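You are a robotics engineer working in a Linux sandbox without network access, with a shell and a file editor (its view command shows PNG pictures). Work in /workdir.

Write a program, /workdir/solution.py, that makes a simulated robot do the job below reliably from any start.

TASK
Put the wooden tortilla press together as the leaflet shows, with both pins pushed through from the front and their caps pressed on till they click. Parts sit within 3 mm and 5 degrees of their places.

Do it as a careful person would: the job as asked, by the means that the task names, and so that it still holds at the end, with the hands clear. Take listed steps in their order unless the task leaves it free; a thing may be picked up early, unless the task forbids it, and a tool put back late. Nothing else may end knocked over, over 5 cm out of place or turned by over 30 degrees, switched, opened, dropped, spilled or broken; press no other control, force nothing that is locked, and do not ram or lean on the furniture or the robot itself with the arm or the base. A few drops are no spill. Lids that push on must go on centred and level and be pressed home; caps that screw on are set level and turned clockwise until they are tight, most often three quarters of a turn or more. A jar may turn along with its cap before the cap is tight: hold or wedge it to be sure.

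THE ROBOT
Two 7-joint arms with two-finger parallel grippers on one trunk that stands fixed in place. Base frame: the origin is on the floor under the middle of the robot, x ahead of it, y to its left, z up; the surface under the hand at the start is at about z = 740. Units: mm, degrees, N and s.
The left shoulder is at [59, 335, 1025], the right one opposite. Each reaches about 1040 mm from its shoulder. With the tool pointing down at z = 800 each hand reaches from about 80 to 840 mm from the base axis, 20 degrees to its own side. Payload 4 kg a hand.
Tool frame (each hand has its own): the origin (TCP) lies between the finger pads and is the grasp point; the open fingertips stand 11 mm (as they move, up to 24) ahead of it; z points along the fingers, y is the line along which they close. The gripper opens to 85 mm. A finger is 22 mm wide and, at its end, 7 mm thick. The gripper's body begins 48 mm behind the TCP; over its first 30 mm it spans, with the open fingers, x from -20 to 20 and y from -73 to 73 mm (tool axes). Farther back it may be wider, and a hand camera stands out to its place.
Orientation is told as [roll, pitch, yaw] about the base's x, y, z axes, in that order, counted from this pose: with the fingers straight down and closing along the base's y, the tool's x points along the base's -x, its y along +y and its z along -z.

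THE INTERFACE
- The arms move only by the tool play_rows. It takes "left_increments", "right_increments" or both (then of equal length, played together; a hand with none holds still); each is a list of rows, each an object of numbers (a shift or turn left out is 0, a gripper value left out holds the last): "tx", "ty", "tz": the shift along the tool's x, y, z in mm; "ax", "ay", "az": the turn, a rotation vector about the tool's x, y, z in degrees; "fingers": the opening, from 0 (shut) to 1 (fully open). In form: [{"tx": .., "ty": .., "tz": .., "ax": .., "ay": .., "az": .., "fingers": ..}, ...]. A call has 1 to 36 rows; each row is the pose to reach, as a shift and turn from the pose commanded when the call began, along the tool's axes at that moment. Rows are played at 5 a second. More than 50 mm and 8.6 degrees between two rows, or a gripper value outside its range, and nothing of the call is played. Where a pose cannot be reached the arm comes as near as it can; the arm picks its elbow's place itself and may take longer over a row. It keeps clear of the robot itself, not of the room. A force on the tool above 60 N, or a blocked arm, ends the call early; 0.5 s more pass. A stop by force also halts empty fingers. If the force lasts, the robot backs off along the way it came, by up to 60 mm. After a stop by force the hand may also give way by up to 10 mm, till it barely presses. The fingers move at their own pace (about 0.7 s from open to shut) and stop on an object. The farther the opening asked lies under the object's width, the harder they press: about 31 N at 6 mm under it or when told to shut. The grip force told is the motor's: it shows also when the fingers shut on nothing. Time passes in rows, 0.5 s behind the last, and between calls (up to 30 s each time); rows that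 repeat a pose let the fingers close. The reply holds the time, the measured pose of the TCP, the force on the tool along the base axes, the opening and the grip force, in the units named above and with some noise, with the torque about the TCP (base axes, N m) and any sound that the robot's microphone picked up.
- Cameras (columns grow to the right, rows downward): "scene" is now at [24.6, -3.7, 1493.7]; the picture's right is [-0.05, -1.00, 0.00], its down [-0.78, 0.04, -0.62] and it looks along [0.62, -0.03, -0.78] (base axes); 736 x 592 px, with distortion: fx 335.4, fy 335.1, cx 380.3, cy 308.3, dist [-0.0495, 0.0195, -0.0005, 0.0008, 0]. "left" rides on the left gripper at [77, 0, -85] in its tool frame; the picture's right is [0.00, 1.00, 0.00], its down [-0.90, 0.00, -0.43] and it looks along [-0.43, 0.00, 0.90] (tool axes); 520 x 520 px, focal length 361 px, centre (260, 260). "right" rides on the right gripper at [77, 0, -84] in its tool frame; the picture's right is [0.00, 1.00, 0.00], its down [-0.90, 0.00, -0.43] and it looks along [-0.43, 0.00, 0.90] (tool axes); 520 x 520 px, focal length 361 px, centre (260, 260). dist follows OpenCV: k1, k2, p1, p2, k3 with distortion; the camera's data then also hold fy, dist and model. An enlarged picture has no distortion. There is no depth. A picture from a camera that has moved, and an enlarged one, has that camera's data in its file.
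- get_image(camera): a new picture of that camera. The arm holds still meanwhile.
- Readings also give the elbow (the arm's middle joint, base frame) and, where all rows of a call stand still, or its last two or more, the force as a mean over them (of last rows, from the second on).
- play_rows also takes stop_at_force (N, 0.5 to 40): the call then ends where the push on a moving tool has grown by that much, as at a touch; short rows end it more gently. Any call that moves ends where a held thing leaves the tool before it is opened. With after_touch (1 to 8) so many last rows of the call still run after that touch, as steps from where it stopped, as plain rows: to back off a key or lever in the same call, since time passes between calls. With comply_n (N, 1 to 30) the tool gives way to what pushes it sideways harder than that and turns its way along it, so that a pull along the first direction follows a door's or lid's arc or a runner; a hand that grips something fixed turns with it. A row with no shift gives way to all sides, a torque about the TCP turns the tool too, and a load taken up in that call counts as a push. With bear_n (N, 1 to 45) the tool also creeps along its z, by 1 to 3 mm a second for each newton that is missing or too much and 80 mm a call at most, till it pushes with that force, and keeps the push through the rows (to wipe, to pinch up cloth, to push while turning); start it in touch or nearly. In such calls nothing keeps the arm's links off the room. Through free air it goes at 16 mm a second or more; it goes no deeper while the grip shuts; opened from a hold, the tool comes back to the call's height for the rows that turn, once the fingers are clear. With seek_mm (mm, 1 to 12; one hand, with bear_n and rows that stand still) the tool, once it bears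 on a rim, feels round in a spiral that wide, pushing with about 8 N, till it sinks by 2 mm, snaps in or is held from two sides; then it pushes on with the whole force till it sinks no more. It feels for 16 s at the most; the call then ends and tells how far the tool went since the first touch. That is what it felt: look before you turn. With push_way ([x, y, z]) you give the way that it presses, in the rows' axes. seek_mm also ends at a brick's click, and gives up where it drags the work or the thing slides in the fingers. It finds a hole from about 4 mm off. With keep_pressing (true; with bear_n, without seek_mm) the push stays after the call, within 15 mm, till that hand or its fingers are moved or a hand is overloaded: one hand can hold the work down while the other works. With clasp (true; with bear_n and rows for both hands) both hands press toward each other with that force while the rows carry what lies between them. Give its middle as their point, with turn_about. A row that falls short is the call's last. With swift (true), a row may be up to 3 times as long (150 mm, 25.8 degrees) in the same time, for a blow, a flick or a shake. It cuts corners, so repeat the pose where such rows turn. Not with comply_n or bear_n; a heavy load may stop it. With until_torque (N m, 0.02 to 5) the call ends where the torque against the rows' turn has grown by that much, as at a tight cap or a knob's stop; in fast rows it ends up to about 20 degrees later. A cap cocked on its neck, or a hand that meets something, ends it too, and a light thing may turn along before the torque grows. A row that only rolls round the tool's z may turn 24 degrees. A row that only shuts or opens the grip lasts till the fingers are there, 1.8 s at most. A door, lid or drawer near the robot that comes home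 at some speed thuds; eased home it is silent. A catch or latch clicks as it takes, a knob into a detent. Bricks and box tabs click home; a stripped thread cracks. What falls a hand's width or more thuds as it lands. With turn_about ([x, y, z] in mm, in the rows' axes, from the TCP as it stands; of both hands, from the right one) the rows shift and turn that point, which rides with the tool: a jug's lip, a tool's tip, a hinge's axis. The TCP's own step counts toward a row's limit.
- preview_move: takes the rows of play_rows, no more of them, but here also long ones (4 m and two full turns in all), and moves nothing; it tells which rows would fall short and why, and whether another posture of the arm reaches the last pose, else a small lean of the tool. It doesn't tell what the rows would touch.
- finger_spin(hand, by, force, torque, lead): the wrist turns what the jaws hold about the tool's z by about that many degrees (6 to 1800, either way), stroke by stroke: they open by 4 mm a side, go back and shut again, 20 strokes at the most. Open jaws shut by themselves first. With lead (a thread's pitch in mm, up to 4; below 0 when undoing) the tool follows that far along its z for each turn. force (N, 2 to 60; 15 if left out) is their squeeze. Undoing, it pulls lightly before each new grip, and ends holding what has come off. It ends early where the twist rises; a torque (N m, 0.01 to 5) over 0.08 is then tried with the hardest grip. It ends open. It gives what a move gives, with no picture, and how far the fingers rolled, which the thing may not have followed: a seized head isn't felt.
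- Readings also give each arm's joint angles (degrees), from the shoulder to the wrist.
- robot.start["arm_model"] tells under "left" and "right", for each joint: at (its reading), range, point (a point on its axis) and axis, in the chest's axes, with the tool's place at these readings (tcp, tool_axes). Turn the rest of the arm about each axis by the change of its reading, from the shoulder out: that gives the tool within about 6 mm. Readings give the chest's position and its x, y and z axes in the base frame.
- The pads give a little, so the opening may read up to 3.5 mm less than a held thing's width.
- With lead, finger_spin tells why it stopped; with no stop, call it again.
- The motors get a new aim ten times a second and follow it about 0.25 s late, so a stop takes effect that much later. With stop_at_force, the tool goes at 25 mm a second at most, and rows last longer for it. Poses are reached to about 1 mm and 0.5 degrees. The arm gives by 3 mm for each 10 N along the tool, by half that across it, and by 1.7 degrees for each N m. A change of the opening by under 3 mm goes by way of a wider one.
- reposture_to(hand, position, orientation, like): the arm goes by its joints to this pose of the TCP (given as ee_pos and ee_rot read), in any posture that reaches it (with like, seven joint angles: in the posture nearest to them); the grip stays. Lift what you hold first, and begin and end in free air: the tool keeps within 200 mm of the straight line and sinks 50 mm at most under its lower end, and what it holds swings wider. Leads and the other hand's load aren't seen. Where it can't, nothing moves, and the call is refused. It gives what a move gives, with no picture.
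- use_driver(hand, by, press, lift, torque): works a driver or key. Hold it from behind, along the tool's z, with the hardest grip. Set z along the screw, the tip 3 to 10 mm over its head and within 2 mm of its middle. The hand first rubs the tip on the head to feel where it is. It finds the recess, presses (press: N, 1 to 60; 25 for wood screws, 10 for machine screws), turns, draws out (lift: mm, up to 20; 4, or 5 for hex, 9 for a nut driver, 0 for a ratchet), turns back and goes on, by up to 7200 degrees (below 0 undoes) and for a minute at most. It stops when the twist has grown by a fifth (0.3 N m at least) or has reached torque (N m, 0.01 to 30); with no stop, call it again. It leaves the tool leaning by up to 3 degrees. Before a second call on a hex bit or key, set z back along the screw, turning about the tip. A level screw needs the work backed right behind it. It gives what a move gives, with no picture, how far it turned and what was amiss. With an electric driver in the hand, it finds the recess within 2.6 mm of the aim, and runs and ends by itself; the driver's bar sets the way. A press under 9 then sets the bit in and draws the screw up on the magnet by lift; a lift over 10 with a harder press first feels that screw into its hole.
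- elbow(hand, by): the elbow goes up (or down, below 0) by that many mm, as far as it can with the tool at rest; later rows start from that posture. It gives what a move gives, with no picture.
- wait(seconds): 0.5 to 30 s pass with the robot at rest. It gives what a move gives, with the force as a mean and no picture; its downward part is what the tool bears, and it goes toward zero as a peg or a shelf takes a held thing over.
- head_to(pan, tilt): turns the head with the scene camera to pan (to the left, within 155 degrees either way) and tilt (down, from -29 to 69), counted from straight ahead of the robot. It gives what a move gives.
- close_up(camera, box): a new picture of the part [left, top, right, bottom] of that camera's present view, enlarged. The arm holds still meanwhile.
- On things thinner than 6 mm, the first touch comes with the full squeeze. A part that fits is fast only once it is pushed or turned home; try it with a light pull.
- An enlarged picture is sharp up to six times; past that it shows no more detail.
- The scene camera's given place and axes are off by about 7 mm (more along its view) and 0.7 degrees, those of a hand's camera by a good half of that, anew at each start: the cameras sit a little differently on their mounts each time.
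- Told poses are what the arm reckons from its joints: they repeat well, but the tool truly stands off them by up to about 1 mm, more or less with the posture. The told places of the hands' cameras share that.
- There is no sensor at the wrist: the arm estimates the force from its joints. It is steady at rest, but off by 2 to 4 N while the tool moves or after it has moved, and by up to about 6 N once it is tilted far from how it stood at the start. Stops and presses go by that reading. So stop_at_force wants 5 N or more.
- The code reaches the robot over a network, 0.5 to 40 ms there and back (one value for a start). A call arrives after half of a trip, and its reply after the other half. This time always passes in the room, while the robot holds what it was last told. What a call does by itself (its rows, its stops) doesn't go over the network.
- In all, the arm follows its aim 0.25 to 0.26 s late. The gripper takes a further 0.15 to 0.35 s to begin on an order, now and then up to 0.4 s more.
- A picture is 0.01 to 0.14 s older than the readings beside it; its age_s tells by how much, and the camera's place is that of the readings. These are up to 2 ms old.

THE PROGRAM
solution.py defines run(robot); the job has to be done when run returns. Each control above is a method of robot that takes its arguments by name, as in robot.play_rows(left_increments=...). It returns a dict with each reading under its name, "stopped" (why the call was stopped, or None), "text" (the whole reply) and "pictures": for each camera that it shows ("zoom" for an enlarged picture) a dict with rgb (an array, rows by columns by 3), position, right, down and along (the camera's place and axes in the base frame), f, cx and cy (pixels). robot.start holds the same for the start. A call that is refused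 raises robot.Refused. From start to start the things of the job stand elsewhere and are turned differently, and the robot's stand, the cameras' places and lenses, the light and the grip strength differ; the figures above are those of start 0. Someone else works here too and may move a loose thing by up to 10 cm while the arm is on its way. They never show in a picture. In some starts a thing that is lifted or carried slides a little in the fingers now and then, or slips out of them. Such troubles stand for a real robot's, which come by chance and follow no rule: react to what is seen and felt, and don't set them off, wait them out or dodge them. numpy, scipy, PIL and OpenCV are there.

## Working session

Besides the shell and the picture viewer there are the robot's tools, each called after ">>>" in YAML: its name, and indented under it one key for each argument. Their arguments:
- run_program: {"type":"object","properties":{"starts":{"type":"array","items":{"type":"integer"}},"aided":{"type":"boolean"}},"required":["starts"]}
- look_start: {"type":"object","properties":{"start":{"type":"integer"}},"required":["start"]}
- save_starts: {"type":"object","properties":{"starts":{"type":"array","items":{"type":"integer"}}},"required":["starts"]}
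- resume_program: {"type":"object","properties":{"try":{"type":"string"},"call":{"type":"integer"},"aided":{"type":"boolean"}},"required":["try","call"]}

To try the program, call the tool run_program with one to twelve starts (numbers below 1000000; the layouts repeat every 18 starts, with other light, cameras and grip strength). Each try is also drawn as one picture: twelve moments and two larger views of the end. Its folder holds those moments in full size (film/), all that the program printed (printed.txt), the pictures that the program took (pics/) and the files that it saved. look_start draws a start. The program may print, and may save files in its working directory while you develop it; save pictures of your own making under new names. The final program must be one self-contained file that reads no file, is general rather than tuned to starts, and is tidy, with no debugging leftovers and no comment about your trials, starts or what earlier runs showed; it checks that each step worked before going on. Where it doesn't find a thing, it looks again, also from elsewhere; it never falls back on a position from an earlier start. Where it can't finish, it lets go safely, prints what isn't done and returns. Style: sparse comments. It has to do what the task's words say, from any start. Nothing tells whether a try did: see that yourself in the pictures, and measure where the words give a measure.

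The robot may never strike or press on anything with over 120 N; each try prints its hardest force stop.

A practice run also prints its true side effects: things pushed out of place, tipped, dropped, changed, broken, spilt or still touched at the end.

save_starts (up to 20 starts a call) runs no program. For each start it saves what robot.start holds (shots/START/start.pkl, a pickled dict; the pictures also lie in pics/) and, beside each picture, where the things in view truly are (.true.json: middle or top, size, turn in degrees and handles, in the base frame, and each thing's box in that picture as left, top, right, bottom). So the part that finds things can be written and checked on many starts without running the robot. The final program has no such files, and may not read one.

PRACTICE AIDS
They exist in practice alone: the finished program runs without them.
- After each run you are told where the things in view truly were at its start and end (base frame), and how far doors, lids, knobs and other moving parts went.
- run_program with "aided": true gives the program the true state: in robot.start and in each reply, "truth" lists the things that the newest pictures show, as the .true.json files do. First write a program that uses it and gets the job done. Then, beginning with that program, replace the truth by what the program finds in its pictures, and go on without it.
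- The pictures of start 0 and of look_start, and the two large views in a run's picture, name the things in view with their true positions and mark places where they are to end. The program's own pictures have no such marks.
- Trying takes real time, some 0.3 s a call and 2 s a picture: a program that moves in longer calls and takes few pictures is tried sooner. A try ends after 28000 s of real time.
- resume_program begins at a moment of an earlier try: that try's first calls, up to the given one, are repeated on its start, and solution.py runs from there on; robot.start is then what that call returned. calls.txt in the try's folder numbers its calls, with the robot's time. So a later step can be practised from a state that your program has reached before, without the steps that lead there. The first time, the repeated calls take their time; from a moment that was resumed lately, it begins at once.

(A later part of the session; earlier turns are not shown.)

```bash
cd /workdir/dev; cat b_parts.py; cat d_kin.py
```

```text
# ---------------------------------------------------------------- the robot's own shape

def fingertip(width):
    return 11 + 13 * np.sqrt(1 - (min(width, 85) / 85.5) ** 2)


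@functools.cache
def gripper(width):
    """Pads, their links and the palm in the tool's axes, at an opening in whole mm."""
    tip, w = fingertip(width), width / 2
    pad = box((-11, 11), (w, w + 7), (tip - 38, tip))
    back = np.vstack([box((-8, 8), (w + 6, w + 8), (tip - 17,)), box((-8, 8), (w + 6, w + 20), (tip - 44,))])
    inner = np.vstack([box((-20, 20), (w + 1, w + 15), (tip - 39,)), box((-20, 20), (7, 20), (-77,))])
    outer = np.vstack([box((-14, 14), (w + 8, w + 31), (tip - 45,)), box((-14, 14), (30, 68 + w / 8), (-58, -90))])
    fingers = [part * (1, side, 1) for part in (pad, back, inner, outer) for side in (-1, 1)]
    return Shape(fingers + [box((-20, 20), (-20, 20), (-48, -78))])


def hand_balls(width):
    """Balls (x, y, z, radius) that roughly fill the hand."""
    w = width / 2
    paired = [(0, w + 4, fingertip(width) - 10, 13), (0, w + 12, -18, 23), (0, 46 + w / 4, -58, 32), (58, 24, -155, 33)]
    single = [(0, 0, -80, 42), (0, 0, -120, 44), (76, 0, -97, 28), (-44, 0, -95, 28)]
    wrist = [(0, 0, z, 50) for z in range(-160, -320, -50)]
    return np.array(paired + [(x, -y, z, r) for x, y, z, r in paired] + single + wrist, float)


WRIST = Shape([rod(39, -62, -142), rod(47, -142, -310), box((40, 97), (-16, 16), (-116, -78)),
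               box((0, 86), (-47, 47), (-172, -138)), box((-58, -38), (-15, 15), (-118, -72))])
UPPER_ARM, FOREARM = Shape([rod(58, -55, 475)]), Shape([rod(52, -50, 364)])
TRUNK = Shape([box((-100, 140), (-420, 420), (800, 895)), box((-100, 110), (-90, 90), (895, 1560))])


# ---------------------------------------------------------------- the things of the job, in mm

TABLE = 740.0
MORTISE_X, MORTISE_Y = 114.3, 30.0
SAME = np.eye(4)

Grip = namedtuple("Grip", "pose width cost")


def grips(axis, width, spots, angles=range(0, 360, 15)):
    """For each way to come at a part while closing along its axis, the grips at (point, depth, cost) spots."""
    ways = [turn(axis, angle) @ turn(Z, heading(axis) - 90) @ DOWN @ turn(Z, side)
            for angle in angles for side in (0, 180)]
    return [[Grip(shift(*point) @ way @ shift(0, 0, depth - fingertip(width)), width, cost)
             for point, depth, cost in spots] for way in ways]


class Kind:
    """A sort of thing: how it looks, can lie and can be held; `key` is the spot to watch while it is fitted."""

    def __init__(self, name, shape, paints, alike=(), lyings=(SAME,), families=(), key=(0, 0, 0), marks=()):
        self.name, self.shape, self.lyings, self.families, self.key = name, shape, lyings, families, key
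        self.pieces = list(zip(shape.solids, paints.split())) + list(marks)
        self.alike = [SAME, *alike]
        self.round = len(alike) > 1


def upright(name, foot, families):
    body = slab([*circle(15, 0, 180, 13), (-15, 2 - foot), (15, 2 - foot)], -9, 9)
    shape = Shape([np.vstack([body, box((-13, 13), (-7, 7), (-foot,))])], bore(9, 5.75))
    return Kind(name, shape, "dark", [turn(Z, 180)], [SAME, turn(Y, 90), turn(X, 90)], families, (0, 0, -foot))


def round_spots(*xs):
    return [((x, 0, 0), depth, cost + 0.1 * i) for i, x in enumerate(xs) for depth, cost in ((8, 0), (5.5, 0.1), (3, 0.6))]


# Bored parts have their origin in the bore, which runs along y; pins and caps point along x.
MORTISES = [(box((-15.25, 15.25), (-9.25, 9.25), (0,))[[0, 1, 3, 2]] + centre, Z)
            for centre in box((-MORTISE_X, MORTISE_X), (-MORTISE_Y, MORTISE_Y), (0,))]
BASE = Kind("base", Shape([box((-145, 145), (-80, 80), (-30, 0))], MORTISES), "wood", [turn(Z, 180)])
BLOCK = upright("hinge block", 34.3,
                grips(Y, 18, [((0, 0, 0), 9, 0), ((0, 0, 0), 5.5, 0.1), ((0, 0, 0), 2, 0.4), ((0, 0, -12), 5, 0.4)])
                + grips(X, 30, [((0, 0, 0), 9.5, 0.9), ((0, 0, -14), 6, 0.5), ((0, 0, -14), 0, 0.9)]))
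POST = upright("lever post", 88.3,
               grips(Y, 18, [((0, 0, -8), 11, 0), ((0, 0, -8), 6, 0.1), ((0, 0, -16), 2, 0.4)])
               + grips(X, 30, [((0, 0, -10), 11, 0.3), ((0, 0, -16), 5, 0.4), ((0, 0, -16), 0, 0.8)]))
LID = Kind("lid", Shape([box((40, 212), (-80, 80), (-12, 12)),
                         slab([*circle(12, 90, 270, 13), (40, -12), (40, 12)], -20, 20),
                         slab([(50, 12), (65, 40.5), (185, 40.5), (200, 12)], -16, 16)], bore(20, 5.5)),
           "wood wood dark", key=(0, 0, 12),
           families=grips(Y, 32, [((120, 0, 28), 13, 0), ((120, 0, 28), 8, 0.1), ((120, 0, 30), 6, 0.5)], range(-60, 61, 10)))
LEVER = Kind("lever", Shape([slab([*circle(13, 90, 270, 13), (183, -13), (183, 13)], -19.9, 19.9),
                             lathe([(183, 9.7), (250, 12.5), (266, 11.5), (272, 7)])], bore(19.9, 5.5)),
             "wood wood", [turn(X, 180)], [SAME, turn(X, 90)],
             grips(Y, 40, [((110, 0, 0), 10, 0), ((110, 0, 0), 6, 0.1), ((110, 0, 0), 3, 0.5)]))
ROLLS = [turn(X, angle) for angle in range(15, 360, 15)]
PIN = Kind("pin", Shape([lathe([(-22, 9), (-20, 11), (-2, 11), (0, 9)]), lathe([(0, 5), (89, 5), (92, 3)])]),
           "pale pale", ROLLS, [turn(Y, 3.8), turn(Y, -90)],
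           grips(Y, 22, round_spots(-14, -16.5, -19), range(-75, 76, 15)), (92, 0, 0))
CAP = Kind("cap", Shape([lathe([(0, 11), (18, 11), (21, 7.8)])], [(lathe([(0, 6.5)]), -X)]),
           "red", ROLLS, [SAME, turn(Y, 90), turn(Y, -90)],
           grips(Y, 22, round_spots(13.5, 16), range(-75, 76, 15)), (-12, 0, 0))
CRADLES = {PIN: [shift(-35, 85, 21), shift(-35, 30, 21)], CAP: [shift(-10.5, -30.5, 21), shift(-10.5, -85.5, 21)]}
REST = Kind("pin rest", Shape([box((-62.5, 62.5), (-110, 110), (0, 10))]), "pale",
            marks=[(Solid(carry(T, CAP.shape.corners)), "red") for T in CRADLES[CAP]])
LEAFLET = Kind("leaflet", Shape([slab([(-96.5, 0), (0, 265), (96.5, 0)], -210, 210)]), "any", [turn(Z, 180)])

# ---------------------------------------------------------------- arm postures

def spin(axes, angles):
    """Rotation matrices for arrays of unit axes and angles in radians."""
    return Rotation.from_rotvec(axes * angles[:, None]).as_matrix()


class Arm:
    """Kinematics of one arm: a shoulder, an elbow and a wrist of three joints."""

    def __init__(self, model, chest, side):
        self.side = side
        self.at = np.array(model["at"], float)
        self.range = np.array(model["range"], float)
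        self.points = carry(chest, model["point"])
        self.axes = unit(np.array(model["axis"], float) @ chest[:3, :3].T)
        tool = shift(*model["tcp"])
        tool[:3, :3] = Rotation.from_matrix(np.array(model["tool_axes"], float).T).as_matrix()
        self.tool = chest @ tool
        (straight,), (points,), (axes,) = self.forward(np.zeros((1, 7)))
        self.signs = np.sign([axes[i, 1 if i % 2 else 2] for i in range(7)])
        self.straight = straight[:3, :3]
        self.shoulder = points[1]
        self.upper, self.fore = points[3, 2] - points[1, 2], points[5, 2] - points[3, 2]
        self.hand = straight[2, 3] - points[5, 2]

    def forward(self, q):
        """Tool poses, joint points and joint axes for rows of joint angles."""
        R, p = np.tile(np.eye(3), (len(q), 1, 1)), np.zeros((len(q), 3))
        points, axes = np.zeros((2, len(q), 7, 3))
        for i in range(7):
            points[:, i], axes[:, i] = R @ self.points[i] + p, R @ self.axes[i]
            R = R @ spin(self.axes[i], np.radians(q[:, i] - self.at[i]))
            p = points[:, i] - R @ self.points[i]
        T = np.tile(np.eye(4), (len(q), 1, 1))
        T[:, :3, :3], T[:, :3, 3] = R @ self.tool[:3, :3], R @ self.tool[:3, 3] + p
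        return T, points, axes

    def tool_at(self, q):
        return self.forward(q[None])[0][0]

    def settle(self, q, goal, rounds=3):
        """The nearest postures that reach the goal, and how far each misses it."""
        for left in range(rounds, -1, -1):
            T, points, axes = self.forward(q)
            twist = Rotation.from_matrix(goal[:3, :3] @ T[:, :3, :3].transpose(0, 2, 1)).as_rotvec()
            miss = np.c_[goal[:3, 3] - T[:, :3, 3], 300 * twist]
            if not left:
                return q, np.linalg.norm(miss, axis=1)
            J = np.concatenate([np.cross(axes, T[:, None, :3, 3] - points), 300 * axes], 2)
            gain = np.linalg.solve(J.transpose(0, 2, 1) @ J + 100 * np.eye(6), miss[..., None])
            q = q + np.degrees(J @ gain)[..., 0]

    def follow(self, q, poses):
        """Postures along a chain of poses, or None where a joint comes to its end."""
        chain = []
        for T in poses:
            (q,), (miss,) = self.settle(q[None], T, 2)
            if miss > 4 or self.room(q).min() < 2:
                return None
            chain.append(q)
        return np.array(chain)

    def room(self, q):
        return np.minimum(q - self.range[:, 0], self.range[:, 1] - q)

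    def postures(self, goal):
        """Postures that about reach the goal, with the elbow at various places."""
        wrist = goal[:3, 3] - self.hand * goal[:3, 2]
        span = np.linalg.norm(wrist - self.shoulder)
        if not abs(self.upper - self.fore) + 20 < span < self.upper + self.fore - 2:
            return np.zeros((0, 7))
        way = (wrist - self.shoulder) / span
        out = (span ** 2 + self.upper ** 2 - self.fore ** 2) / (2 * span)
        up = unit(Z - way * way[2])
        swing = np.radians(np.arange(-96, 97, 12.0))[:, None]
        elbow = out * way + np.sqrt(self.upper ** 2 - out ** 2) * (np.cos(swing) * up + np.sin(swing) * np.cross(way, up))
        a, R = np.zeros((len(swing), 7)), np.eye(3)[None]
        for i, link in ((0, elbow), (2, span * way - elbow), (4, goal[None, :3, 2])):
            v = (R.transpose(0, 2, 1) @ unit(link)[..., None])[..., 0]
            a[:, i], a[:, i + 1] = np.arctan2(v[:, 1], v[:, 0]), np.arccos(np.clip(v[:, 2], -1, 1))
            R = R @ spin(Z, a[:, i]) @ spin(Y, a[:, i + 1])
        rest = R.transpose(0, 2, 1) @ goal[:3, :3] @ self.straight.T
        a[:, 6] = np.arctan2(rest[:, 1, 0], rest[:, 0, 0])
        for i in (0, 2, 4):
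            flipped = a.copy()
            flipped[:, [i, i + 2]] += np.pi
            flipped[:, i + 1] *= -1
            a = np.vstack([a, flipped])
        q = (np.degrees(a) * self.signs + 180) % 360 - 180
        return q[(self.room(q).min(1) > 3) & (q[:, 5] > 8)]

    def strain(self, q):
        """How awkward postures are: joints near their ends, singular, or an elbow low or inward."""
        elbow = self.forward(q)[1][:, 3]
        cost = (np.clip(1 - self.room(q) / (30, 25, 30, 14, 30, 16, 30), 0, 1) ** 2).sum(1) * 3
        cost += 2 * np.clip(1 - np.abs(q[:, 5]) / 30, 0, 1) ** 2 + 2 * np.clip(1 - q[:, 3] / 30, 0, 1) ** 2
        cost += (np.maximum(0, 1330 - elbow[:, 2]) / 250) ** 2
        cost += (np.maximum(0, 300 - self.side * elbow[:, 1]) / 150) ** 2
        cost += (np.maximum(0, self.side * elbow[:, 1] - 560) / 200) ** 2
        return cost + 0.6 * (q[:, 1] < 0) + 0.3 * (np.abs(q[:, [2, 4]]) / 120).sum(1)
```

```bash
cd /workdir/dev; cat e_hand.py; cat f_bench.py
```

```text
# ---------------------------------------------------------------- moving and looking

class Trouble(Exception):
    """A step did not work out; it can be tried again."""


class Link:
    """The robot's controls and its latest readings."""

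    def __init__(self, robot):
        self.robot, self.readings = robot, robot.start

    def call(self, control, **arguments):
        try:
            reply = getattr(self.robot, control)(**arguments)
        except self.robot.Refused as refusal:
            raise Trouble(f"{control} was refused: {refusal}") from None
        if "left_ee_pos" in reply:
            self.readings = reply
        return reply


class Camera:
    """One of the cameras, with what has been measured of its mount and its colours."""

    def __init__(self, link, name, hand=None):
        self.link, self.name, self.hand = link, name, hand
        self.mount = np.eye(4)
        self.first = View(link.robot.start["pictures"][name], self)
        self.white = table_colour(self.first)
        self.seat = self.first.told if hand is None else inv(hand.pose) @ self.first.told

    @property
    def pose(self):
        return (SAME if self.hand is None else self.hand.pose) @ self.seat @ self.mount

    def shoot(self, points=None):
        """A picture, enlarged to show just these points if that gains much."""
        size = self.first.size
        if points is not None:
            pixels = np.clip(self.first.project(points, self.pose), 0, size)
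            share = max(((np.ptp(pixels, axis=0) + 16) / size).max(), 0.17)
            if share < 0.7:
                corner = np.clip((pixels.min(0) + pixels.max(0) - share * size) / 2, 0, size - share * size)
                frame = [int(value) for value in (*corner, *(corner + share * size))]
                return View(self.link.call("close_up", camera=self.name, box=frame)["pictures"]["zoom"], self)
        return View(self.link.call("get_image", camera=self.name)["pictures"][self.name], self)


class Hand:
    """One arm with its gripper and camera."""

    def __init__(self, link, name, side):
        self.link, self.name = link, name
        chest = shift(*link.readings["chest position"])
        self.arm = Arm(link.readings["arm_model"][name], chest, side)
        self.camera = Camera(link, name, self)
        self.load, self.grip = None, None

    @property
    def pose(self):
        T = shift(*self.link.readings[self.name + "_ee_pos"])
        T[:3, :3] = Rotation.from_euler("xyz", self.link.readings[self.name + "_ee_rot"], degrees=True).as_matrix()
        return T @ DOWN

    @property
    def joints(self):
        return np.array(self.link.readings[self.name + "_joint angles"], float)

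    @property
    def width(self):
        return float(np.clip(self.link.readings[self.name + "_width"], 0, 85))

    @property
    def force(self):
        return np.array(self.link.readings[self.name + "_ft_force"], float)

    def bodies(self):
        """The gripper, then the rest of the arm."""
        points = self.arm.forward(self.joints[None])[1][0]
        out = [(gripper(round(self.width)), self.pose), (WRIST, self.pose)]
        for shape, start, end in ((UPPER_ARM, points[1], points[3]), (FOREARM, points[3], points[5])):
            way = unit(end - start)
            out.append((shape, shift(*start) @ turn(unit(np.cross(Z, way)), np.degrees(np.arccos(way[2])))))
        return out

    def balls(self, postures, width=None, load=None):
        """Centres (per posture) and radii of balls that fill the arm and a (shape, pose) load."""
        T, points, _ = self.arm.forward(postures)
        local = hand_balls(self.width if width is None else width)
        if load:
            wire = load[0].wire[np.unique((load[0].wire / 14).round(), axis=0, return_index=True)[1]]
            local = np.vstack([local, np.c_[carry(load[1], wire), np.full(len(wire), 3)]])
        t = np.linspace(0.2, 1, 5)[:, None]
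        links = [points[:, [i]] * (1 - t) + points[:, [j]] * t for i, j in ((5, 3), (3, 1))]
        centres = np.concatenate([local[:, :3] @ T[:, :3, :3].transpose(0, 2, 1) + T[:, None, :3, 3], *links], 1)
        return centres, np.r_[local[:, 3], np.full(10, 58)]

    def burden(self):
        return self.load and (self.load.kind.shape, self.load.local)

    def command(self, control, **arguments):
        """Runs a control and notices if the load is lost meanwhile."""
        reply = self.link.call(control, **arguments)
        if self.load and ("left the tool" in (reply["stopped"] or "") or self.width < self.grip.width - 5):
            thing, self.load = self.load, None
            thing.lose()
            raise Trouble(f"the {thing.kind.name} slipped out of the fingers")
        return reply

    def move(self, *goals, pace=30.0, touch=None):
        """Goes straight through the tool poses, `pace` mm a row; tells whether it was stopped by a touch."""
        poses = tween([self.pose, *goals], pace)
        poses.append(poses[-1])
        self.heard = ""
        for i in range(0, len(poses), 36):
            rows = [dict(zip(("tx", "ty", "tz", "ax", "ay", "az"), map(float, step_between(self.pose, T))))
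                    for T in poses[i:i + 36]]
            reply = self.command("play_rows", **{self.name + "_increments": rows},
                                 **({"stop_at_force": touch} if touch else {}))
            self.heard += reply["text"]
            if reply["stopped"] and touch:
                return True
            if reply["stopped"] or "out of reach" in reply["text"]:
                raise Trouble(f"the {self.name} hand did not get there: {reply['stopped'] or 'out of reach'}")
        return False

    def swing(self, posture, tool=None):
        """Goes to a posture by its joints."""
        tool = self.arm.tool_at(posture) if tool is None else tool
        angles = Rotation.from_matrix((tool @ DOWN)[:3, :3]).as_euler("xyz", degrees=True)
        reply = self.command("reposture_to", hand=self.name, position=tool[:3, 3].tolist(),
                             orientation=angles.tolist(), like=posture.tolist())
        if reply["stopped"]:
            raise Trouble(f"the {self.name} arm was stopped: {reply['stopped']}")

    def open_to(self, width):
        if self.load or abs(self.width - width) > 3:
            self.link.call("play_rows", **{self.name + "_increments": [{"fingers": min(width / 85, 1.0)}] * 2})
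        self.load = None

    def seize(self, thing, grip):
        self.link.call("play_rows", **{self.name + "_increments": [{"fingers": 0.0}] * 3})
        if abs(self.width - grip.width) > 3.5:
            self.open_to(max(self.width, grip.width) + 14)
            raise Trouble(f"the fingers missed the {thing.kind.name}")
        self.load, self.grip = thing, grip
        thing.put(self.pose @ inv(grip.pose), self)


# ---------------------------------------------------------------- knowing where things are

# How far a pose may be off, in mm along and degrees about x, y and z.
ON_TABLE = (12, 12, 1, 0.2, 0.2, 12)
ANYHOW = (12, 12, 8, 12, 12, 12)
IN_HAND = (3, 0.5, 3, 0.6, 6, 0.6)
IN_MORTISE = (0.4, 0.4, 0.2, 0.4, 0.4, 0.5)
ARM_ERROR = (0.3, 0.3, 0.3, 0.04, 0.04, 0.04)
MOUNT_ERROR = (6, 6, 9, 0.7, 0.7, 0.7)


class Thing:
    """A thing on the table (no parent), in a hand or seated on the base; `local` is None while it is lost."""

    def __init__(self, kind):
        self.kind, self.parent, self.local = kind, None, None
        self.last_seen, self.tumbled = None, False

    @property
    def pose(self):
        return self.local if self.parent is None else self.parent.pose @ self.local

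    @property
    def middle(self):
        return carry(self.pose, self.kind.shape.middle)

    @property
    def corners(self):
        return carry(self.pose, self.kind.shape.corners)

    def put(self, pose, parent=None):
        self.parent, self.local = parent, pose if parent is None else inv(parent.pose) @ pose

    def lose(self):
        if self.local is not None:
            self.last_seen = self.middle
        self.parent, self.local, self.tumbled = None, None, bool(self.kind.families)


def levelled(kind, pose):
    """The pose put flat on the table, with its place and heading kept."""
    x, y, _ = carry(pose, kind.shape.middle)
    lying = min((R @ S for R in kind.lyings for S in kind.alike), key=lambda R: np.linalg.norm(R[2, :3] - pose[2, :3]))
    T = turn(Z, heading((pose @ inv(lying))[:3, 0])) @ lying @ shift(*-kind.shape.middle)
    return shift(x, y, TABLE - carry(T, kind.shape.corners)[:, 2].min()) @ T


def unrolled(pose):
    """The same pose of a round thing, with its y axis level."""
    return pose @ turn(X, np.degrees(np.arctan2(-pose[2, 1], pose[2, 2])))


def nearest_alike(kind, pose, like):
    if kind.round:
        D = inv(pose) @ like
        return pose @ turn(X, np.degrees(np.arctan2(D[2, 1] - D[1, 2], D[1, 1] + D[2, 2])))
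    return min((pose @ S for S in kind.alike), key=lambda T: apart(T, like)[1])


def cube(point, half):
    return np.asarray(point) + box(*[(-half, half)] * 3)


class Bench:
    """The things on the table, and the looks that keep their poses true."""

    def __init__(self, robot):
        self.link = Link(robot)
        self.hands = [Hand(self.link, "left", 1), Hand(self.link, "right", -1)]
        self.scene = Camera(self.link, "scene")
        self.things = [Thing(kind) for kind in (BASE, LID, REST, LEVER, LEAFLET, POST, POST, BLOCK, BLOCK, PIN, PIN, CAP, CAP)]
        self.base, _, self.rest = self.things[:3]
        self.table = None

    def known(self, *but):
        return [thing for thing in self.things if thing.local is not None and thing not in but]

    def bodies(self, *but):
        return [(thing.kind.shape, thing.pose) for thing in self.known(*but)]

    def look(self, camera, points=None):
        view = camera.shoot(points)
        view.screens = [body for hand in self.hands for body in hand.bodies()[:1 if hand is camera.hand else None]]
        LOG.view(self, view)  #DEV
        return view

    def measure(self, views, spreads, guesses=None, reach=5.0, jitters=None, camera=None):
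        """Fits things, with what is seated on them, to the views; `poses` of the result holds their new local poses.

        Each view may be off by its jitter, and the mount of `camera` is measured too if that is given.
        """
        starts = {thing: (guesses or {}).get(thing, thing.local) for thing in spreads}
        pivots = {thing: (0, 0, 12) if thing.parent in self.hands else carry(starts[thing], thing.kind.shape.middle)
                  for thing in spreads}
        shown = list(spreads) + [thing for thing in self.known(*spreads) if thing.parent in spreads]
        tools = {hand: hand.pose for hand in self.hands}

        def poses(x):
            return {thing: about(pivots[thing], nudge(v)) @ starts[thing] for thing, v in zip(spreads, x.reshape(-1, 6))}

        def layout(x):
            local, errors = poses(x), x.reshape(-1, 6)[len(spreads):]
            frames = {None: SAME, self.base: local.get(self.base, self.base.local), **tools}
            bodies = [(thing.kind.shape, frames[thing.parent] @ local.get(thing, thing.local)) for thing in shown]
            return [(view.told @ view.camera.mount @ nudge(errors[-1] + error), bodies) for view, error in zip(views, errors)]

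        spread = [*spreads.values(), *(jitters or [np.zeros(6)] * len(views)), MOUNT_ERROR if camera else np.zeros(6)]
        fit = Fit(views, layout, np.hstack(spread), self.bodies(*shown), reach)
        fit.poses = poses(fit.x)
        fit.mount = camera and camera.mount @ nudge(fit.x[-6:])
        return fit

    def adopt(self, fit):
        for thing, local in fit.poses.items():
            thing.local = local
        LOG.fit(self, fit)  #DEV

    def outline_table(self, view):
        blue = paint_maps(view, self.scene.white)["table"] > 0
        labels = cv2.connectedComponents(blue.astype(np.uint8))[1]
        pixels = view.project(box(np.arange(350, 800, 10), np.arange(-400, 400, 10), (TABLE,)))
        u, v = pixels[view.inside(pixels)].astype(int).T
        top = np.argwhere(labels == 1 + np.bincount(labels[v, u], minlength=2)[1:].argmax())[:, ::-1]
        rim = view.at_height(cv2.convexHull(top.astype(np.int32))[:, 0], TABLE)
        self.table = Solid(np.vstack([rim + 900 * Z, rim - 900 * Z]))

    def evidence(self, view, thing):
        """The paint maps, blanked where the robot or another thing accounts for them."""
        view.pose = view.told @ view.camera.mount
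        maps = paint_maps(view, view.camera.white)
        blank = silhouette(view, solids_of(view.screens), 3)
        if view.camera is self.scene:
            top = Solid(np.vstack([self.table.points * (1, 1, 0) + z * Z for z in (TABLE - 1, TABLE)]))
            maps["any"] *= silhouette(view, [(top, SAME)])
        for other in self.known(thing):
            for solid, paint in other.kind.pieces[:len(other.kind.shape.solids)]:
                covered = silhouette(view, [(solid, other.pose)], 2)
                if paint == "any":
                    blank |= covered
                for name in {paint, "any"}:
                    maps[name][covered] = 0
        return {name: np.where(blank, 0, m) for name, m in maps.items()}

    def agreement(self, view, thing, pose):
        """How well the colours bear out this pose (-1 to 1), and the share of the thing that is in sight."""
        maps = paint_maps(view, view.camera.white)
        eye, values, seen = view.pose[:3, 3], [], []
        for solid, paint in thing.kind.pieces[:len(thing.kind.shape.solids)]:
            blend = np.random.default_rng(0).dirichlet(np.full(len(solid.points), 1.5 / len(solid.points)), 60)
            points = carry(pose, blend @ solid.points)
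            pixels = view.project(points)
            shown = view.inside(pixels) & ((points - eye) @ view.pose[:3, 2] > 15)
            shown &= ~hidden(points, eye, view.screens, 4) & ~hidden(points, eye, self.bodies(thing), -1)
            u, v = pixels[shown].round().astype(int).T
            values += list(np.max([maps[name][v, u] for name in {paint, thing.kind.pieces[-1][1]}], 0))
            seen += list(shown)
        return np.sum(values) / max(len(values), 5), np.mean(seen)

    def floors(self, thing):
        """Heights that the thing may lie on, each with a test for the points over it."""
        others = [other for other in self.known(thing) if other.parent not in self.hands]
        flat = [other for other in others if other.kind in (BASE, LID, REST)]

        def over(other, grid, z):
            return other.kind.shape.solids[0].gap(carry(inv(other.pose), grid * (1, 1, 0) + z * Z))

        def free(grid):
            return np.all([self.table.gap(grid) < 0] + [over(other, grid, TABLE + 5) > 0 for other in flat], 0)

        yield TABLE, free
        for other in flat if thing.tumbled or thing.kind.round else ():
            top = carry(other.pose, other.kind.shape.solids[0].points)[:, 2].max()
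            yield top, lambda grid, other=other, top=top: over(other, grid, top - 4) < 0

    def seek(self, thing, views, middle, reach, closer=None):
        """Searches the views round a point and fits the likeliest poses, on `closer` views if given."""
        kind, found = thing.kind, []
        for view in views:
            maps = self.evidence(view, thing)
            for lying in kind.lyings if thing.tumbled else kind.lyings[:1]:
                for floor, allowed in self.floors(thing):
                    found += search(view, maps, kind, lying, floor, np.asarray(middle, float), reach, allowed)
        guesses = []
        for score, pose in sorted(found, key=lambda pair: -pair[0]):
            gaps = [apart(T @ shift(*kind.shape.middle), nearest_alike(kind, pose, T) @ shift(*kind.shape.middle))
                    for _, T in guesses]
            if score > 0.5 * max(pair[0] for pair in guesses[:1] or [(0,)]) and all(d > 15 or a > 20 for d, a in gaps):
                guesses.append((score, pose))
            if len(guesses) == (12 if thing.tumbled else 7):
                break
        best, parent, thing.parent = None, thing.parent, None
        for score, pose in guesses:
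            fit = self.measure(closer or views, {thing: self.freedom(thing)}, {thing: pose}, max(5, kind.shape.radius / 12))
            fit.merit = fit.quality + 0.5 * score
            LOG.verbose and LOG.note('   try', round(score, 2), round(fit.quality, 2), fit.x[:6], [np.round(self.agreement(v, thing, fit.poses[thing]), 2) for v in fit.views], self.plausible(thing, fit))  #DEV
            if fit.quality > 0.5 and self.plausible(thing, fit) and (best is None or fit.merit > best.merit):
                best = fit
        LOG.note('seek', kind.name, len(found), [round(g[0], 2) for g in guesses], best and round(best.quality, 2))  #DEV
        if best is None:
            thing.parent = parent
            return False
        if thing.local is not None and parent is None:
            best.poses[thing] = nearest_alike(kind, best.poses[thing], thing.local)
        self.adopt(best)
        return True

    @staticmethod
    def freedom(thing):
        if thing.tumbled:
            return ANYHOW
        return (12, 12, 1.5, 2, 2, 12) if thing.kind.round else ON_TABLE

    def plausible(self, thing, fit):
        """Whether the fitted pose shows the thing's colours and is not inside another thing."""
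        pose = fit.poses[thing]
        looks = np.array([self.agreement(view, thing, pose) for view in fit.views])
        apart_enough = all(clearance(thing.kind.shape, pose, *body) > -6 for body in self.bodies(thing))
        return apart_enough and looks[:, 0] @ looks[:, 1] > 0.35 * looks[:, 1].sum()

    def confirm(self, thing, views):
        """Refines a loose thing's pose, searching its surroundings if it has been moved."""
        guess = thing.local if thing.tumbled or thing.kind.round else levelled(thing.kind, thing.local)
        fit = self.measure(views, {thing: self.freedom(thing)}, {thing: guess}, 8)
        if fit.quality > 0.72 and self.plausible(thing, fit):
            self.adopt(fit)
            return True
        LOG.fit(self, fit, 'rejected')  #DEV
        return self.seek(thing, views, thing.middle, 130)

    def review(self, view):
        """Notices loose things that are not where they were; finds them again or marks them as lost."""
        view.pose = view.told @ view.camera.mount
        for thing in self.known():
            if thing.parent is None and thing.kind is not LEAFLET:
                agreement, seen = self.agreement(view, thing, thing.pose)
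                small = thing.kind.shape.radius * view.pixels_per_mm(thing.middle) < 25 and thing.kind.round
                if seen > 0.5 and agreement < 0.1 and not small:
                    LOG.note('review: missing', thing.kind.name, agreement, seen)  #DEV
                    if not self.seek(thing, [view], thing.middle, 130):
                        thing.lose()

    def tiles(self):
        """Enlarged scene pictures that together show the table."""
        return [self.look(self.scene, box((270, 950), (y - 230, y + 230), (TABLE, TABLE + 60))) for y in (380, 30, -320)]

    def survey(self):
        """Finds the things as they were laid out."""
        whole = self.look(self.scene)
        self.scene.white = table_colour(whole)
        self.outline_table(whole)
        tiles = self.tiles()
        for thing in self.things:
            if thing.local is None and not thing.kind.round:
                views = tiles if thing.kind in (BLOCK, POST) else [whole]
                self.seek(thing, views, (650, 50, TABLE), 700, [whole] if thing.kind is LEAFLET else tiles)
        for kind, cradles in CRADLES.items() if self.rest.local is not None else ():
            for thing, cradle in zip([thing for thing in self.things if thing.kind is kind], cradles):
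                thing.put(self.rest.pose @ cradle)
        return tiles
```

```bash
cd /workdir/dev; cat c_vis.py c_search.py
```

```text
# ---------------------------------------------------------------- fitting shapes to pictures

class View:
    """A picture; `told` is the camera's given pose, `screens` are the robot's parts that may hide things."""

    def __init__(self, picture, camera):
        axes = np.array([picture[k] for k in ("right", "down", "along")], float).T
        self.told = shift(*picture["position"])
        self.told[:3, :3] = Rotation.from_matrix(axes).as_matrix()
        self.camera, self.pose, self.screens = camera, self.told @ camera.mount, []
        self.focal = np.array([picture["f"], picture.get("fy") or picture["f"]], float)
        self.centre = np.array([picture["cx"], picture["cy"]], float) - 0.5
        self.dist = picture.get("dist")
        self.rgb = np.asarray(picture["rgb"])[..., :3]
        self.size = np.array(self.rgb.shape[1::-1])
        self._tones = None

    def tones(self):
        """Brightness and two colour ratios, all logarithmic; shadows hardly show in the ratios."""
        if self._tones is None:
            r, g, b = cv2.split(np.log(cv2.GaussianBlur(self.rgb.astype(np.float32), (0, 0), 0.7) + 12))
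            self._tones = cv2.merge([0.2 * (r + g + b), r - b, 1.5 * (r - g)])
        return self._tones

    def project(self, points, pose=None):
        pose = self.pose if pose is None else pose
        p = (points - pose[:3, 3]) @ pose[:3, :3]
        uv = p[..., :2] / np.maximum(p[..., 2:], 5.0)
        if self.dist is not None:
            r2 = np.minimum((uv * uv).sum(-1, keepdims=True), 2.5)
            uv = uv * (1 + self.dist[0] * r2 + self.dist[1] * r2 * r2)
        return uv * self.focal + self.centre

    def rays(self, pixels):
        raw = uv = (np.asarray(pixels, float) - self.centre) / self.focal
        if self.dist is not None:
            for _ in range(5):
                r2 = np.minimum((uv * uv).sum(-1, keepdims=True), 2.5)
                uv = raw / (1 + self.dist[0] * r2 + self.dist[1] * r2 * r2)
        return np.concatenate([uv, np.ones_like(uv[..., :1])], -1) @ self.pose[:3, :3].T

    def at_height(self, pixels, z):
        ray, eye = self.rays(pixels), self.pose[:3, 3]
        return eye + ray * ((z - eye[2]) / np.minimum(ray[..., 2:], -1e-3))

    def inside(self, pixels, border=0):
        return ((pixels >= border) & (pixels <= self.size - 1 - border)).all(-1)

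    def pixels_per_mm(self, points):
        return self.focal[0] / np.maximum((points - self.pose[:3, 3]) @ self.pose[:3, 2], 20.0)


def hidden(points, eye, bodies, margin):
    out = np.zeros(len(points), bool)
    for shape, T in bodies:
        p, e = carry(inv(T), points), carry(inv(T), eye)
        way = unit(p - e)
        for solid in shape.solids:
            near = np.linalg.norm(np.cross(solid.middle - e, way), axis=1) < solid.radius + margin + 1
            near &= ~out
            if near.any():
                out[near] = solid.hides(p[near], e, margin)
    return out


def outline(view, shape, T, others=()):
    """Points of the shape's visible edges and their directions, in the shape's axes."""
    eye = carry(inv(T), view.pose[:3, 3])
    facing = (shape.normals * unit(eye - shape.ends.mean(1))[:, None]).sum(2)
    rim = (facing.max(1) > 0) & (facing.min(1) <= 0)
    ends = shape.ends[rim | (shape.sharp & (facing.min(1) > 0.12))]
    scale = view.pixels_per_mm(carry(T, shape.middle))
    points, which = along(ends, np.clip(7.0 / scale, shape.radius / 70, 6.0))
    ways = unit(ends[:, 1] - ends[:, 0])[which]
    world = carry(T, points)
    keep = view.inside(view.project(world), 4) & ((world - view.pose[:3, 3]) @ view.pose[:3, 2] > 15)
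    keep &= np.linalg.norm(np.cross(ways, unit(eye - points)), axis=1) > 0.25
    points, ways, world = points[keep], ways[keep], world[keep]
    keep = ~hidden(world, view.pose[:3, 3], [(shape, T), *others], -0.25)
    keep &= ~hidden(world, view.pose[:3, 3], view.screens, 1.5)
    return points[keep], ways[keep]


def edge_profiles(view, T, points, ways, reach):
    """Strength of the picture's edges across the outline, from -reach to reach pixels."""
    pixels = view.project(carry(T, points))
    tangent = unit(view.project(carry(T, points + 0.1 * ways)) - pixels)
    normal = tangent[:, ::-1] * (1, -1)
    offsets = np.arange(-reach - 2, reach + 3)
    tones = 0
    for side in (-2.4, -1.2, 0, 1.2, 2.4):
        at = ((pixels + side * tangent)[:, None] + offsets[:, None] * normal[:, None]).astype(np.float32)
        tones = tones + cv2.remap(view.tones(), at, None, cv2.INTER_LINEAR, borderMode=cv2.BORDER_REPLICATE) / 5
    return pixels, normal, np.linalg.norm(tones[:, 2:] - tones[:, :-2], axis=2)


def edge_matches(view, T, points, ways, reach_mm):
    scale = view.pixels_per_mm(carry(T, points))
    reach = np.maximum(reach_mm * scale, 2.0)
    most = int(min(np.ceil(reach.max()), 70))
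    pixels, normal, power = edge_profiles(view, T, points, ways, most)
    before, mid, after = power[:, :-2], power[:, 1:-1], power[:, 2:]
    offsets = np.arange(-most, most + 1)
    peak = (mid >= before) & (mid > after) & (np.abs(offsets) <= reach[:, None])
    score = peak * np.minimum(mid, 0.3) * np.exp(-(offsets / reach[:, None]) ** 2)
    n, k = np.arange(len(points)), score.argmax(1)
    a, b, c = before[n, k], mid[n, k], after[n, k]
    offset = offsets[k] + np.clip(0.5 * (a - c) / np.minimum(a - 2 * b + c, -1e-6), -0.5, 0.5)
    weight = np.clip((b - 0.025) / 0.1, 0, 1) * (score[n, k] > 0)
    return pixels + offset[:, None] * normal, normal, weight, scale


class Fit:
    """Moves shapes till their edges lie on those of the pictures.

    `layout(x)` gives, for each view, its camera pose and the (shape, pose) pairs to match;
    `spread` is how far each number of x is expected to lie from zero.
    """

    def __init__(self, views, layout, spread, others, reach):
        self.views, self.layout, self.others = views, layout, others
        self.spread = np.asarray(spread, float)
        self.x, self.doubt = np.zeros(len(spread)), self.spread.copy()
        for within in (*np.geomspace(reach, 0.8, int(3 + 2 * np.log(reach))), 0.7):
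            self.improve(within)
        self.grade()

    def match(self, reach):
        matches = []
        for i, (view, (pose, bodies)) in enumerate(zip(self.views, self.layout(self.x))):
            view.pose = pose
            for j, (shape, T) in enumerate(bodies):
                points, ways = outline(view, shape, T, self.others + bodies[:j] + bodies[j + 1:])
                if len(points):
                    matches.append((i, j, points, *edge_matches(view, T, points, ways, reach)))
        return matches

    def misses(self, x, matches):
        scene = self.layout(x)
        return np.hstack([((self.views[i].project(carry(scene[i][1][j][1], points), scene[i][0]) - found)
                           * normal).sum(1) / scale for i, j, points, found, normal, _, scale in matches])

    def improve(self, reach):
        matches = self.match(reach)
        if not matches:
            return
        sure = np.hstack([m[5] for m in matches])
        pixel = 1 / np.hstack([m[6] for m in matches])
        miss = self.misses(self.x, matches)
        free = self.spread > 0
        x, trust = self.x[free], self.spread[free] ** -2
        slope = np.stack([self.misses(self.x + 0.01 * e, matches) - miss for e in np.eye(len(free))[free]], 1) * 100
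        step = np.zeros(len(x))
        for soft in (0.6, 0.4, 0.3, 0.25):
            weight = sure / (1 + ((miss + slope @ step) / np.maximum(soft * reach, 0.5 * pixel)) ** 2) ** 2
            weight /= 1 + 4 * pixel ** 2
            normal = slope.T @ (slope * weight[:, None]) + np.diag(trust)
            step = -np.linalg.solve(normal, slope.T @ (weight * miss) + x * trust)
        self.x[free] += step
        self.doubt[free] = np.sqrt(np.diag(np.linalg.inv(normal)))

    def grade(self):
        """Per view and body, the number of outline points and how many of them lie on an edge."""
        self.count, self.hits = np.zeros((2, len(self.views), len(self.layout(self.x)[0][1])))
        for m in self.match(1.2):
            on = np.abs(self.misses(self.x, [m])) < np.maximum(0.5, 1.0 / m[6])
            self.count[m[:2]], self.hits[m[:2]] = len(on), (on * np.minimum(1, 2 * m[5])).sum()
        self.quality = self.hits.sum() / max(self.count.sum(), 20)
        self.share = self.hits.sum(0) / np.maximum(self.count.sum(0), 15)


# ---------------------------------------------------------------- searching pictures by colour

# Log ratios red/green and green/blue, counted from those of the table.
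PAINTS = {"table": (0, 0), "grey": (0.26, 0.17), "pale": (0.40, 0.41), "wood": (0.61, 0.52),
          "dark": (0.60, 0.31), "red": (1.05, 0.25)}
# How much a pixel of each of those colours speaks for a surface of this paint.
EVIDENCE = {"table": (1, -1, -1, -1, -1, -1), "any": (-1, 1, 1, 1, 1, 1), "pale": (-1, -0.4, 1, -0.8, -0.8, -1),
            "wood": (-1, -0.8, -0.4, 1, 0.2, 0), "dark": (-1, -0.5, -0.5, -0.2, 1, 0), "red": (-1, -1, -1, -0.8, 0, 1)}


def chroma(view):
    r, g, b = cv2.split(np.log(cv2.GaussianBlur(view.rgb.astype(np.float32), (0, 0), 0.8) + 4))
    return cv2.merge([r - g, g - b])


def table_colour(view):
    """The colour of the table, taken from the bluest part of the work area."""
    pixels = view.project(box(np.arange(300, 850, 6), np.arange(-500, 500, 6), (TABLE,)))
    u, v = pixels[view.inside(pixels)].astype(int).T
    colours = chroma(view)[v, u]
    warmth = colours.sum(1)
    return np.median(colours[warmth < np.percentile(warmth, 10) + 0.12], axis=0)


def silhouette(view, bodies, grow=0.0):
    """The pixels that (solid, pose) pairs cover, grown by so many mm."""
    mask = np.zeros(view.rgb.shape[:2], np.uint8)
    for solid, T in bodies:
        points = carry(T, solid.points)
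        if ((points - view.pose[:3, 3]) @ view.pose[:3, 2]).max() > 10:
            hull = cv2.convexHull(np.clip(view.project(points), -3000, 3000).round().astype(np.int32))
            cv2.fillConvexPoly(mask, hull, 1)
            if grow:
                cv2.polylines(mask, [hull], True, 1, int(np.clip(2 * grow * view.pixels_per_mm(points).min(), 1, 99)))
    return mask > 0


def solids_of(bodies):
    return [(solid, T) for shape, T in bodies for solid in shape.solids]


def paint_maps(view, white):
    """For each paint, how sure each pixel is to show it, from -1 to 1."""
    colours = chroma(view) - white
    distance = np.stack([((colours - np.float32(paint)) ** 2).sum(2) for paint in PAINTS.values()])
    likely = np.exp((distance.min(0) - distance) / 0.012)
    maps = dict(zip(EVIDENCE, np.tensordot(list(EVIDENCE.values()), likely / likely.sum(0), 1).astype(np.float32)))
    light = view.tones()[..., 0] / 0.6
    dim = np.clip((np.percentile(light, 70) - light - 0.65) / 0.3, -0.6, 1)
    maps["dark"] += dim * likely[3] / likely.sum(0)
    return maps


def stencils(pieces, T, eye, centre, step, half):
    """Per paint, weights for what the (solid, paint) pieces cover on the level of centre; and for a ring round it."""
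    label = np.zeros((2 * half + 1, 2 * half + 1), np.uint8)
    names = list(dict.fromkeys(paint for _, paint in pieces))
    for solid, paint in pieces:
        rays = carry(T, solid.points) - eye
        flat = eye + rays * ((centre[2] - eye[2]) / np.minimum(rays[:, 2:], -1.0)) - centre
        hull = cv2.convexHull(np.clip(16 * (flat[:, :2] / step + half), -9999, 9999).astype(np.int32))
        cv2.fillConvexPoly(label, hull, names.index(paint) + 1, shift=4)
    ring = (cv2.dilate(label, np.ones((7, 7))) > 0) & (label == 0)
    masks = {paint: np.float32(label == i + 1) for i, paint in enumerate(names)}
    total = sum(np.sqrt(mask.sum()) for mask in masks.values())
    inside = {paint: mask / (np.sqrt(mask.sum() + 1) * total) for paint, mask in masks.items()}
    return inside, np.float32(ring / ring.sum())


def search(view, maps, kind, lying, floor, middle, reach, allowed):
    """Scored poses where the colours look like the kind lying that way on that floor."""
    eye, shape = view.pose[:3, 3], kind.shape
    corners = carry(lying, shape.corners - shape.middle)
    z, height = floor - corners[:, 2].min(), np.ptp(corners[:, 2])
    length = np.linalg.norm(corners[:, :2], axis=1).max()
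    step = max(1.5, shape.radius / 25)
    slant = (np.linalg.norm(middle[:2] - eye[:2]) + reach / 2) / max(eye[2] - z - height / 2, 50)
    half = int((length + 0.6 * height * min(slant, 2.5)) / step) + 5
    count = int(reach / step)
    x, y = np.meshgrid(*(c + step * np.arange(-count - half, count + half + 1) for c in middle[:2]))
    grid = np.dstack([x, y, np.full_like(x, z)])
    pixels = view.project(grid).astype(np.float32)
    blur = max(0.3, 0.4 * step * view.pixels_per_mm(grid[half + count, half + count]))
    flat = {paint: cv2.remap(cv2.GaussianBlur(maps[paint], (0, 0), min(blur, 8)), pixels, None, cv2.INTER_LINEAR)
            for paint in {paint for _, paint in kind.pieces}}
    grid = grid[half:-half, half:-half]
    near = cv2.blur(np.max(list(flat.values()), 0), (5, 5))[half:-half, half:-half]
    promising = (near > -0.05) & allowed(grid) & (cv2.dilate(near, np.ones((half, half))) > 0.35)
    tile = int(np.clip(10 * step * (eye[2] - z) / height, 40, 300) / step)
    period = min([360] + [abs(heading(R[:3, 0])) for R in (lying @ S @ inv(lying) for S in kind.alike[1:])
                          if R[2, 2] > 0.99])
    found = []
    for i, j in itertools.product(range(0, len(grid), tile), repeat=2):
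        rows, columns = np.nonzero(promising[i:i + tile, j:j + tile])
        if not len(rows):
            continue
        top, bottom, left, right = i + rows.min(), i + rows.max() + 1, j + columns.min(), j + columns.max() + 1
        cells = grid[top:bottom, left:right]
        centre = cells.mean((0, 1))
        patches = {paint: m[top:bottom + 2 * half, left:right + 2 * half] for paint, m in flat.items()}
        for yaw in np.arange(0, period - 1, np.clip(np.degrees(1.8 * step / length), 4, 15)):
            local = turn(Z, yaw) @ lying @ shift(*-shape.middle)
            inside, ring = stencils(kind.pieces, shift(*centre) @ local, eye, centre, step, half)
            score = sum(cv2.matchTemplate(patches[paint], weights, cv2.TM_CCORR) for paint, weights in inside.items())
            score -= cv2.matchTemplate(np.maximum(patches[kind.pieces[0][1]], 0), ring, cv2.TM_CCORR)
            score *= promising[top:bottom, left:right]
            peaks = (score > 0.1) & (score == cv2.dilate(score, np.ones((9, 9))))
            found += [(s, shift(*p) @ local) for s, p in zip(score[peaks], cells[peaks])]
    return found
```

```bash
cd /workdir/dev; cat x_log.py lib.py fake.py t_survey.py tools.py; ls /workdir /workdir/runs; ls /workdir/runs/011* | head -30
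```

```text
import os, pickle, time
np.set_printoptions(precision=2, suppress=True, linewidth=220)
class Log:
    def __init__(s): s.f = None; s.n = 0; s.truth = None; s.t0 = time.time(); s.link = None; s.pics = True; s.calls = 0; s.verbose = False
    def note(s, *a):
        if s.f is None: s.f = open('log.txt', 'w')
        t = s.link.readings['time'] if s.link else 0
        print(f'[{s.calls} t{t:.0f}]', *[np.round(x, 2) if isinstance(x, float) else x for x in a], file=s.f, flush=True)
    def view(s, bench, view): s.n += 1; view.n = s.n; view.truth = s.truth
    def true_poses(s, kind, truth):
        out = []
        for t in truth or ():
            n = t['name'].split()[-1]
            if n == kind.name.split()[-1]: out.append(t)
        return out
    def fit(s, bench, fit, tag=''):
        parts = []
        for i, (thing, local) in enumerate(fit.poses.items()):
            P = local if thing.parent is None else thing.parent.pose @ local
            m = carry(P, thing.kind.shape.middle); txt = f'{thing.kind.name} at {m.round(1)} yaw {heading(P[:3,0]):.1f} dx {fit.x[6*i:6*i+6].round(1)} sd {fit.doubt[6*i:6*i+6].round(1)} sh {fit.share[i]:.2f}/{fit.count[:,i].sum():.0f}'
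            tr = s.true_poses(thing.kind, getattr(fit.views[0], 'truth', None))
            if tr:
                t = min(tr, key=lambda t: np.linalg.norm(t['centre'] - m)); txt += f" ERR {(m - t['centre']).round(1)} tyaw {t['yaw']} tilt {t['tilt']}"
            parts.append(txt)
        s.note('fit', tag, [f'{v.camera.name}{getattr(v,"n","")}' for v in fit.views], f'q {fit.quality:.2f}', (fit.hits.sum(1) / np.maximum(fit.count.sum(1), 1)).round(2), '\n      '.join(parts))
        if s.pics:
            os.makedirs('fits', exist_ok=True)
            for v, (pose, bodies) in zip(fit.views, fit.layout(fit.x)):
                im = np.ascontiguousarray(v.rgb[..., ::-1]).copy(); v.pose = pose; any_ = False
                for j, (sh, T) in enumerate(bodies):
                    p, w = outline(v, sh, T, fit.others + bodies[:j] + bodies[j + 1:])
                    for a, b in v.project(carry(T, p)): any_ = True; cv2.circle(im, (int(a * 16), int(b * 16)), 14, (0, 0, 255) if tag else (0, 255, 0), -1, cv2.LINE_AA, 4)
                if any_: cv2.imwrite(f'fits/{getattr(v,"n",0):03d}_{v.camera.name}_{list(fit.poses)[0].kind.name.split()[-1]}{tag[:1]}.jpg', im)
LOG = Log()
_call = Link.call
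def _logged(self, control, **a):
    LOG.link = self
    try: r = _call(self, control, **a)
    except Trouble as t: LOG.note('REFUSED', t); raise
    LOG.calls += 1
    if r.get('truth') is not None: LOG.truth = r['truth']
    extra = [l for l in r['text'].split('\n') if l.startswith('heard') or 'out of reach' in l]
    if r.get('stopped') or extra: LOG.note('   !', control, r.get('stopped'), extra)
    return r
Link.call = _logged
import sys,glob,json,pickle,time; sys.path.insert(0,'/workdir/dev')
from tools import *
def load(*fs):
    G={}
    exec(''.join(open(f'/workdir/dev/{f}.py').read() for f in fs),G)
    return G
np.set_printoptions(precision=2,suppress=True,linewidth=200)
def true_pose(G,t):
    shift,turn,Z=G['shift'],G['turn'],G['Z']
    n=t['name'].split()[-1]; M=shift(*t['centre'])@turn(Z,t['yaw'])
    return n,{'base':M@shift(0,0,15),'block':M@shift(0,0,9.4),'post':M@shift(0,0,36.4),'lid':M@shift(-100,0,-14),
      'lever':M@turn(Z,180)@shift(-129.5,0,0),'pin':M@turn(Z,90)@shift(-35,0,0),'cap':M@turn(Z,90)@shift(-10.5,0,0),
      'rest':M@turn(Z,90)@shift(0,0,-10),'leaflet':M@turn(Z,90)@shift(0,0,-133)}[n]
def survey_log(s): return pickle.load(open(glob.glob(f'/workdir/runs/01[01]_start{s}/log.pkl')[0],'rb'))
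def truths(G,s):
    out={}
    for e in survey_log(s):
        for t in e['truth']: out[(t['name'],tuple(t['centre']))]=true_pose(G,t)
    return list(out.values())
from lib import *
class Refused(Exception): pass
class Fake:
    Refused=Refused
    def __init__(s,n):
        s.start=pickle.load(open(f'/workdir/shots/{n}/start.pkl','rb')); s.L=survey_log(n); s.k=0
    def get_image(s,camera): return dict(pictures={camera:s.L[0]['pic']},text='',truth=s.L[0]['truth'])
    def close_up(s,camera,box):
        s.k+=1; return dict(pictures={'zoom':s.L[1+(s.k-1)%3]['pic']},text='',truth=s.L[0]['truth'])
def parked(G,bench):
    r=dict(bench.link.readings); bench.link.readings=r
    for h in bench.hands: setq(G,h,np.array([-72,4.5,3.6,95.5,0,80,135.]))
def setq(G,h,q,T=None):
    r=h.link.readings; T=h.arm.tool_at(q) if T is None else T
    r[h.name+'_joint angles']=list(q); r[h.name+'_ee_pos']=list(T[:3,3]); r[h.name+'_ee_rot']=list(G['Rotation'].from_matrix((T@G['DOWN'])[:3,:3]).as_euler('xyz',degrees=True))
from fake import *
import os; os.makedirs('/tmp/w',exist_ok=True); os.chdir('/tmp/w')
G=load('a_geo','b_parts','c_vis','c_search','d_kin','e_hand','f_bench','x_log'); globals().update(G)
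LOG.pics=False; LOG.verbose=True
ims=[]
for s in map(int,sys.argv[1:]):
    b=Bench(Fake(s)); parked(G,b); TT=truths(G,s); t0=time.time(); LOG.note('start',s)
    tiles=b.survey(); out=[]
    for t in b.things[:9]:
        n=t.kind.name.split()[-1]
        if t.local is None: out.append(n+' NONE'); continue
        err=min([(np.linalg.norm(t.middle-carry(U,t.kind.shape.middle)),apart(nearest_alike(t.kind,t.pose,U),U)[1]) for m,U in TT if m==n],default=None)
        out.append(f'{n[:3]} '+(f'{err[0]:.0f},{err[1]:.0f}' if err else f'({t.middle[0]:.0f},{t.middle[1]:.0f},{heading(t.pose[:3,0]):.0f})'))
    print(s,' | '.join(out),round(time.time()-t0,1),[h.camera.white for h in b.hands],b.scene.white)
    pickle.dump(([t.local for t in b.things],b.table.points),open(f'/tmp/w/survey{s}.pkl','wb'))
    v=b.look(b.scene); im=v.rgb.copy(); B=b.bodies()
    for j,(sh,T) in enumerate(B):
        for u,w in v.project(carry(T,outline(v,sh,T,B[:j]+B[j+1:])[0])): cv2.circle(im,(int(u*16),int(w*16)),8,(0,255,0),-1,cv2.LINE_AA,4)
    ims.append(im[100:460,60:680])
save(ims,3,f'/tmp/s{sys.argv[1]}.png')
import pickle, sys, numpy as np, cv2
from PIL import Image
def grid(z,n):
    h=max(a.shape[0] for a in z); w=max(a.shape[1] for a in z)
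    z=[np.pad(a,((0,h-a.shape[0]),(0,w-a.shape[1]),(0,0))) for a in z]
    z=z+[z[0]*0]*(-len(z)%n)
    return np.vstack([np.hstack(z[i:i+n]) for i in range(0,len(z),n)])
def save(z,n,path='/tmp/a.png',scale=1):
    g=grid(z,n)
    if scale!=1: g=cv2.resize(g,None,fx=scale,fy=scale,interpolation=cv2.INTER_AREA)
    Image.fromarray(g).save(path)
def draw(G,view,bodies,others=(),screens=(),im=None,col=(0,255,0)):
    im=view.rgb.copy() if im is None else im
    for j,(s,T) in enumerate(bodies):
        p,w=G['outline'](view,s,T,list(others)+bodies[:j]+bodies[j+1:],screens)
        for u,v in view.project(G['carry'](T,p)):
            cv2.circle(im,(int(round(u*16)),int(round(v*16))),14,col,-1,cv2.LINE_AA,4)
    return im
/workdir:
dev
pics
runs
shots
solution.py
start0

/workdir/runs:
002_start0
003_start3
004_start3
005_start3
006_start3
007_start21
008_start21
009_start21
010_start0
010_start1
010_start10
010_start11
010_start2
010_start3
010_start4
010_start5
010_start6
010_start7
010_start8
010_start9
011_start12
011_start13
011_start14
011_start15
011_start16
011_start17
/workdir/runs/011_start12:
calls.txt
film
film.png
log.pkl
pics
printed.txt
solution.py

/workdir/runs/011_start13:
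calls.txt
film
film.png
log.pkl
pics
printed.txt
solution.py

/workdir/runs/011_start14:
calls.txt
film
film.png
log.pkl
pics
printed.txt
solution.py

/workdir/runs/011_start15:
calls.txt
film
```

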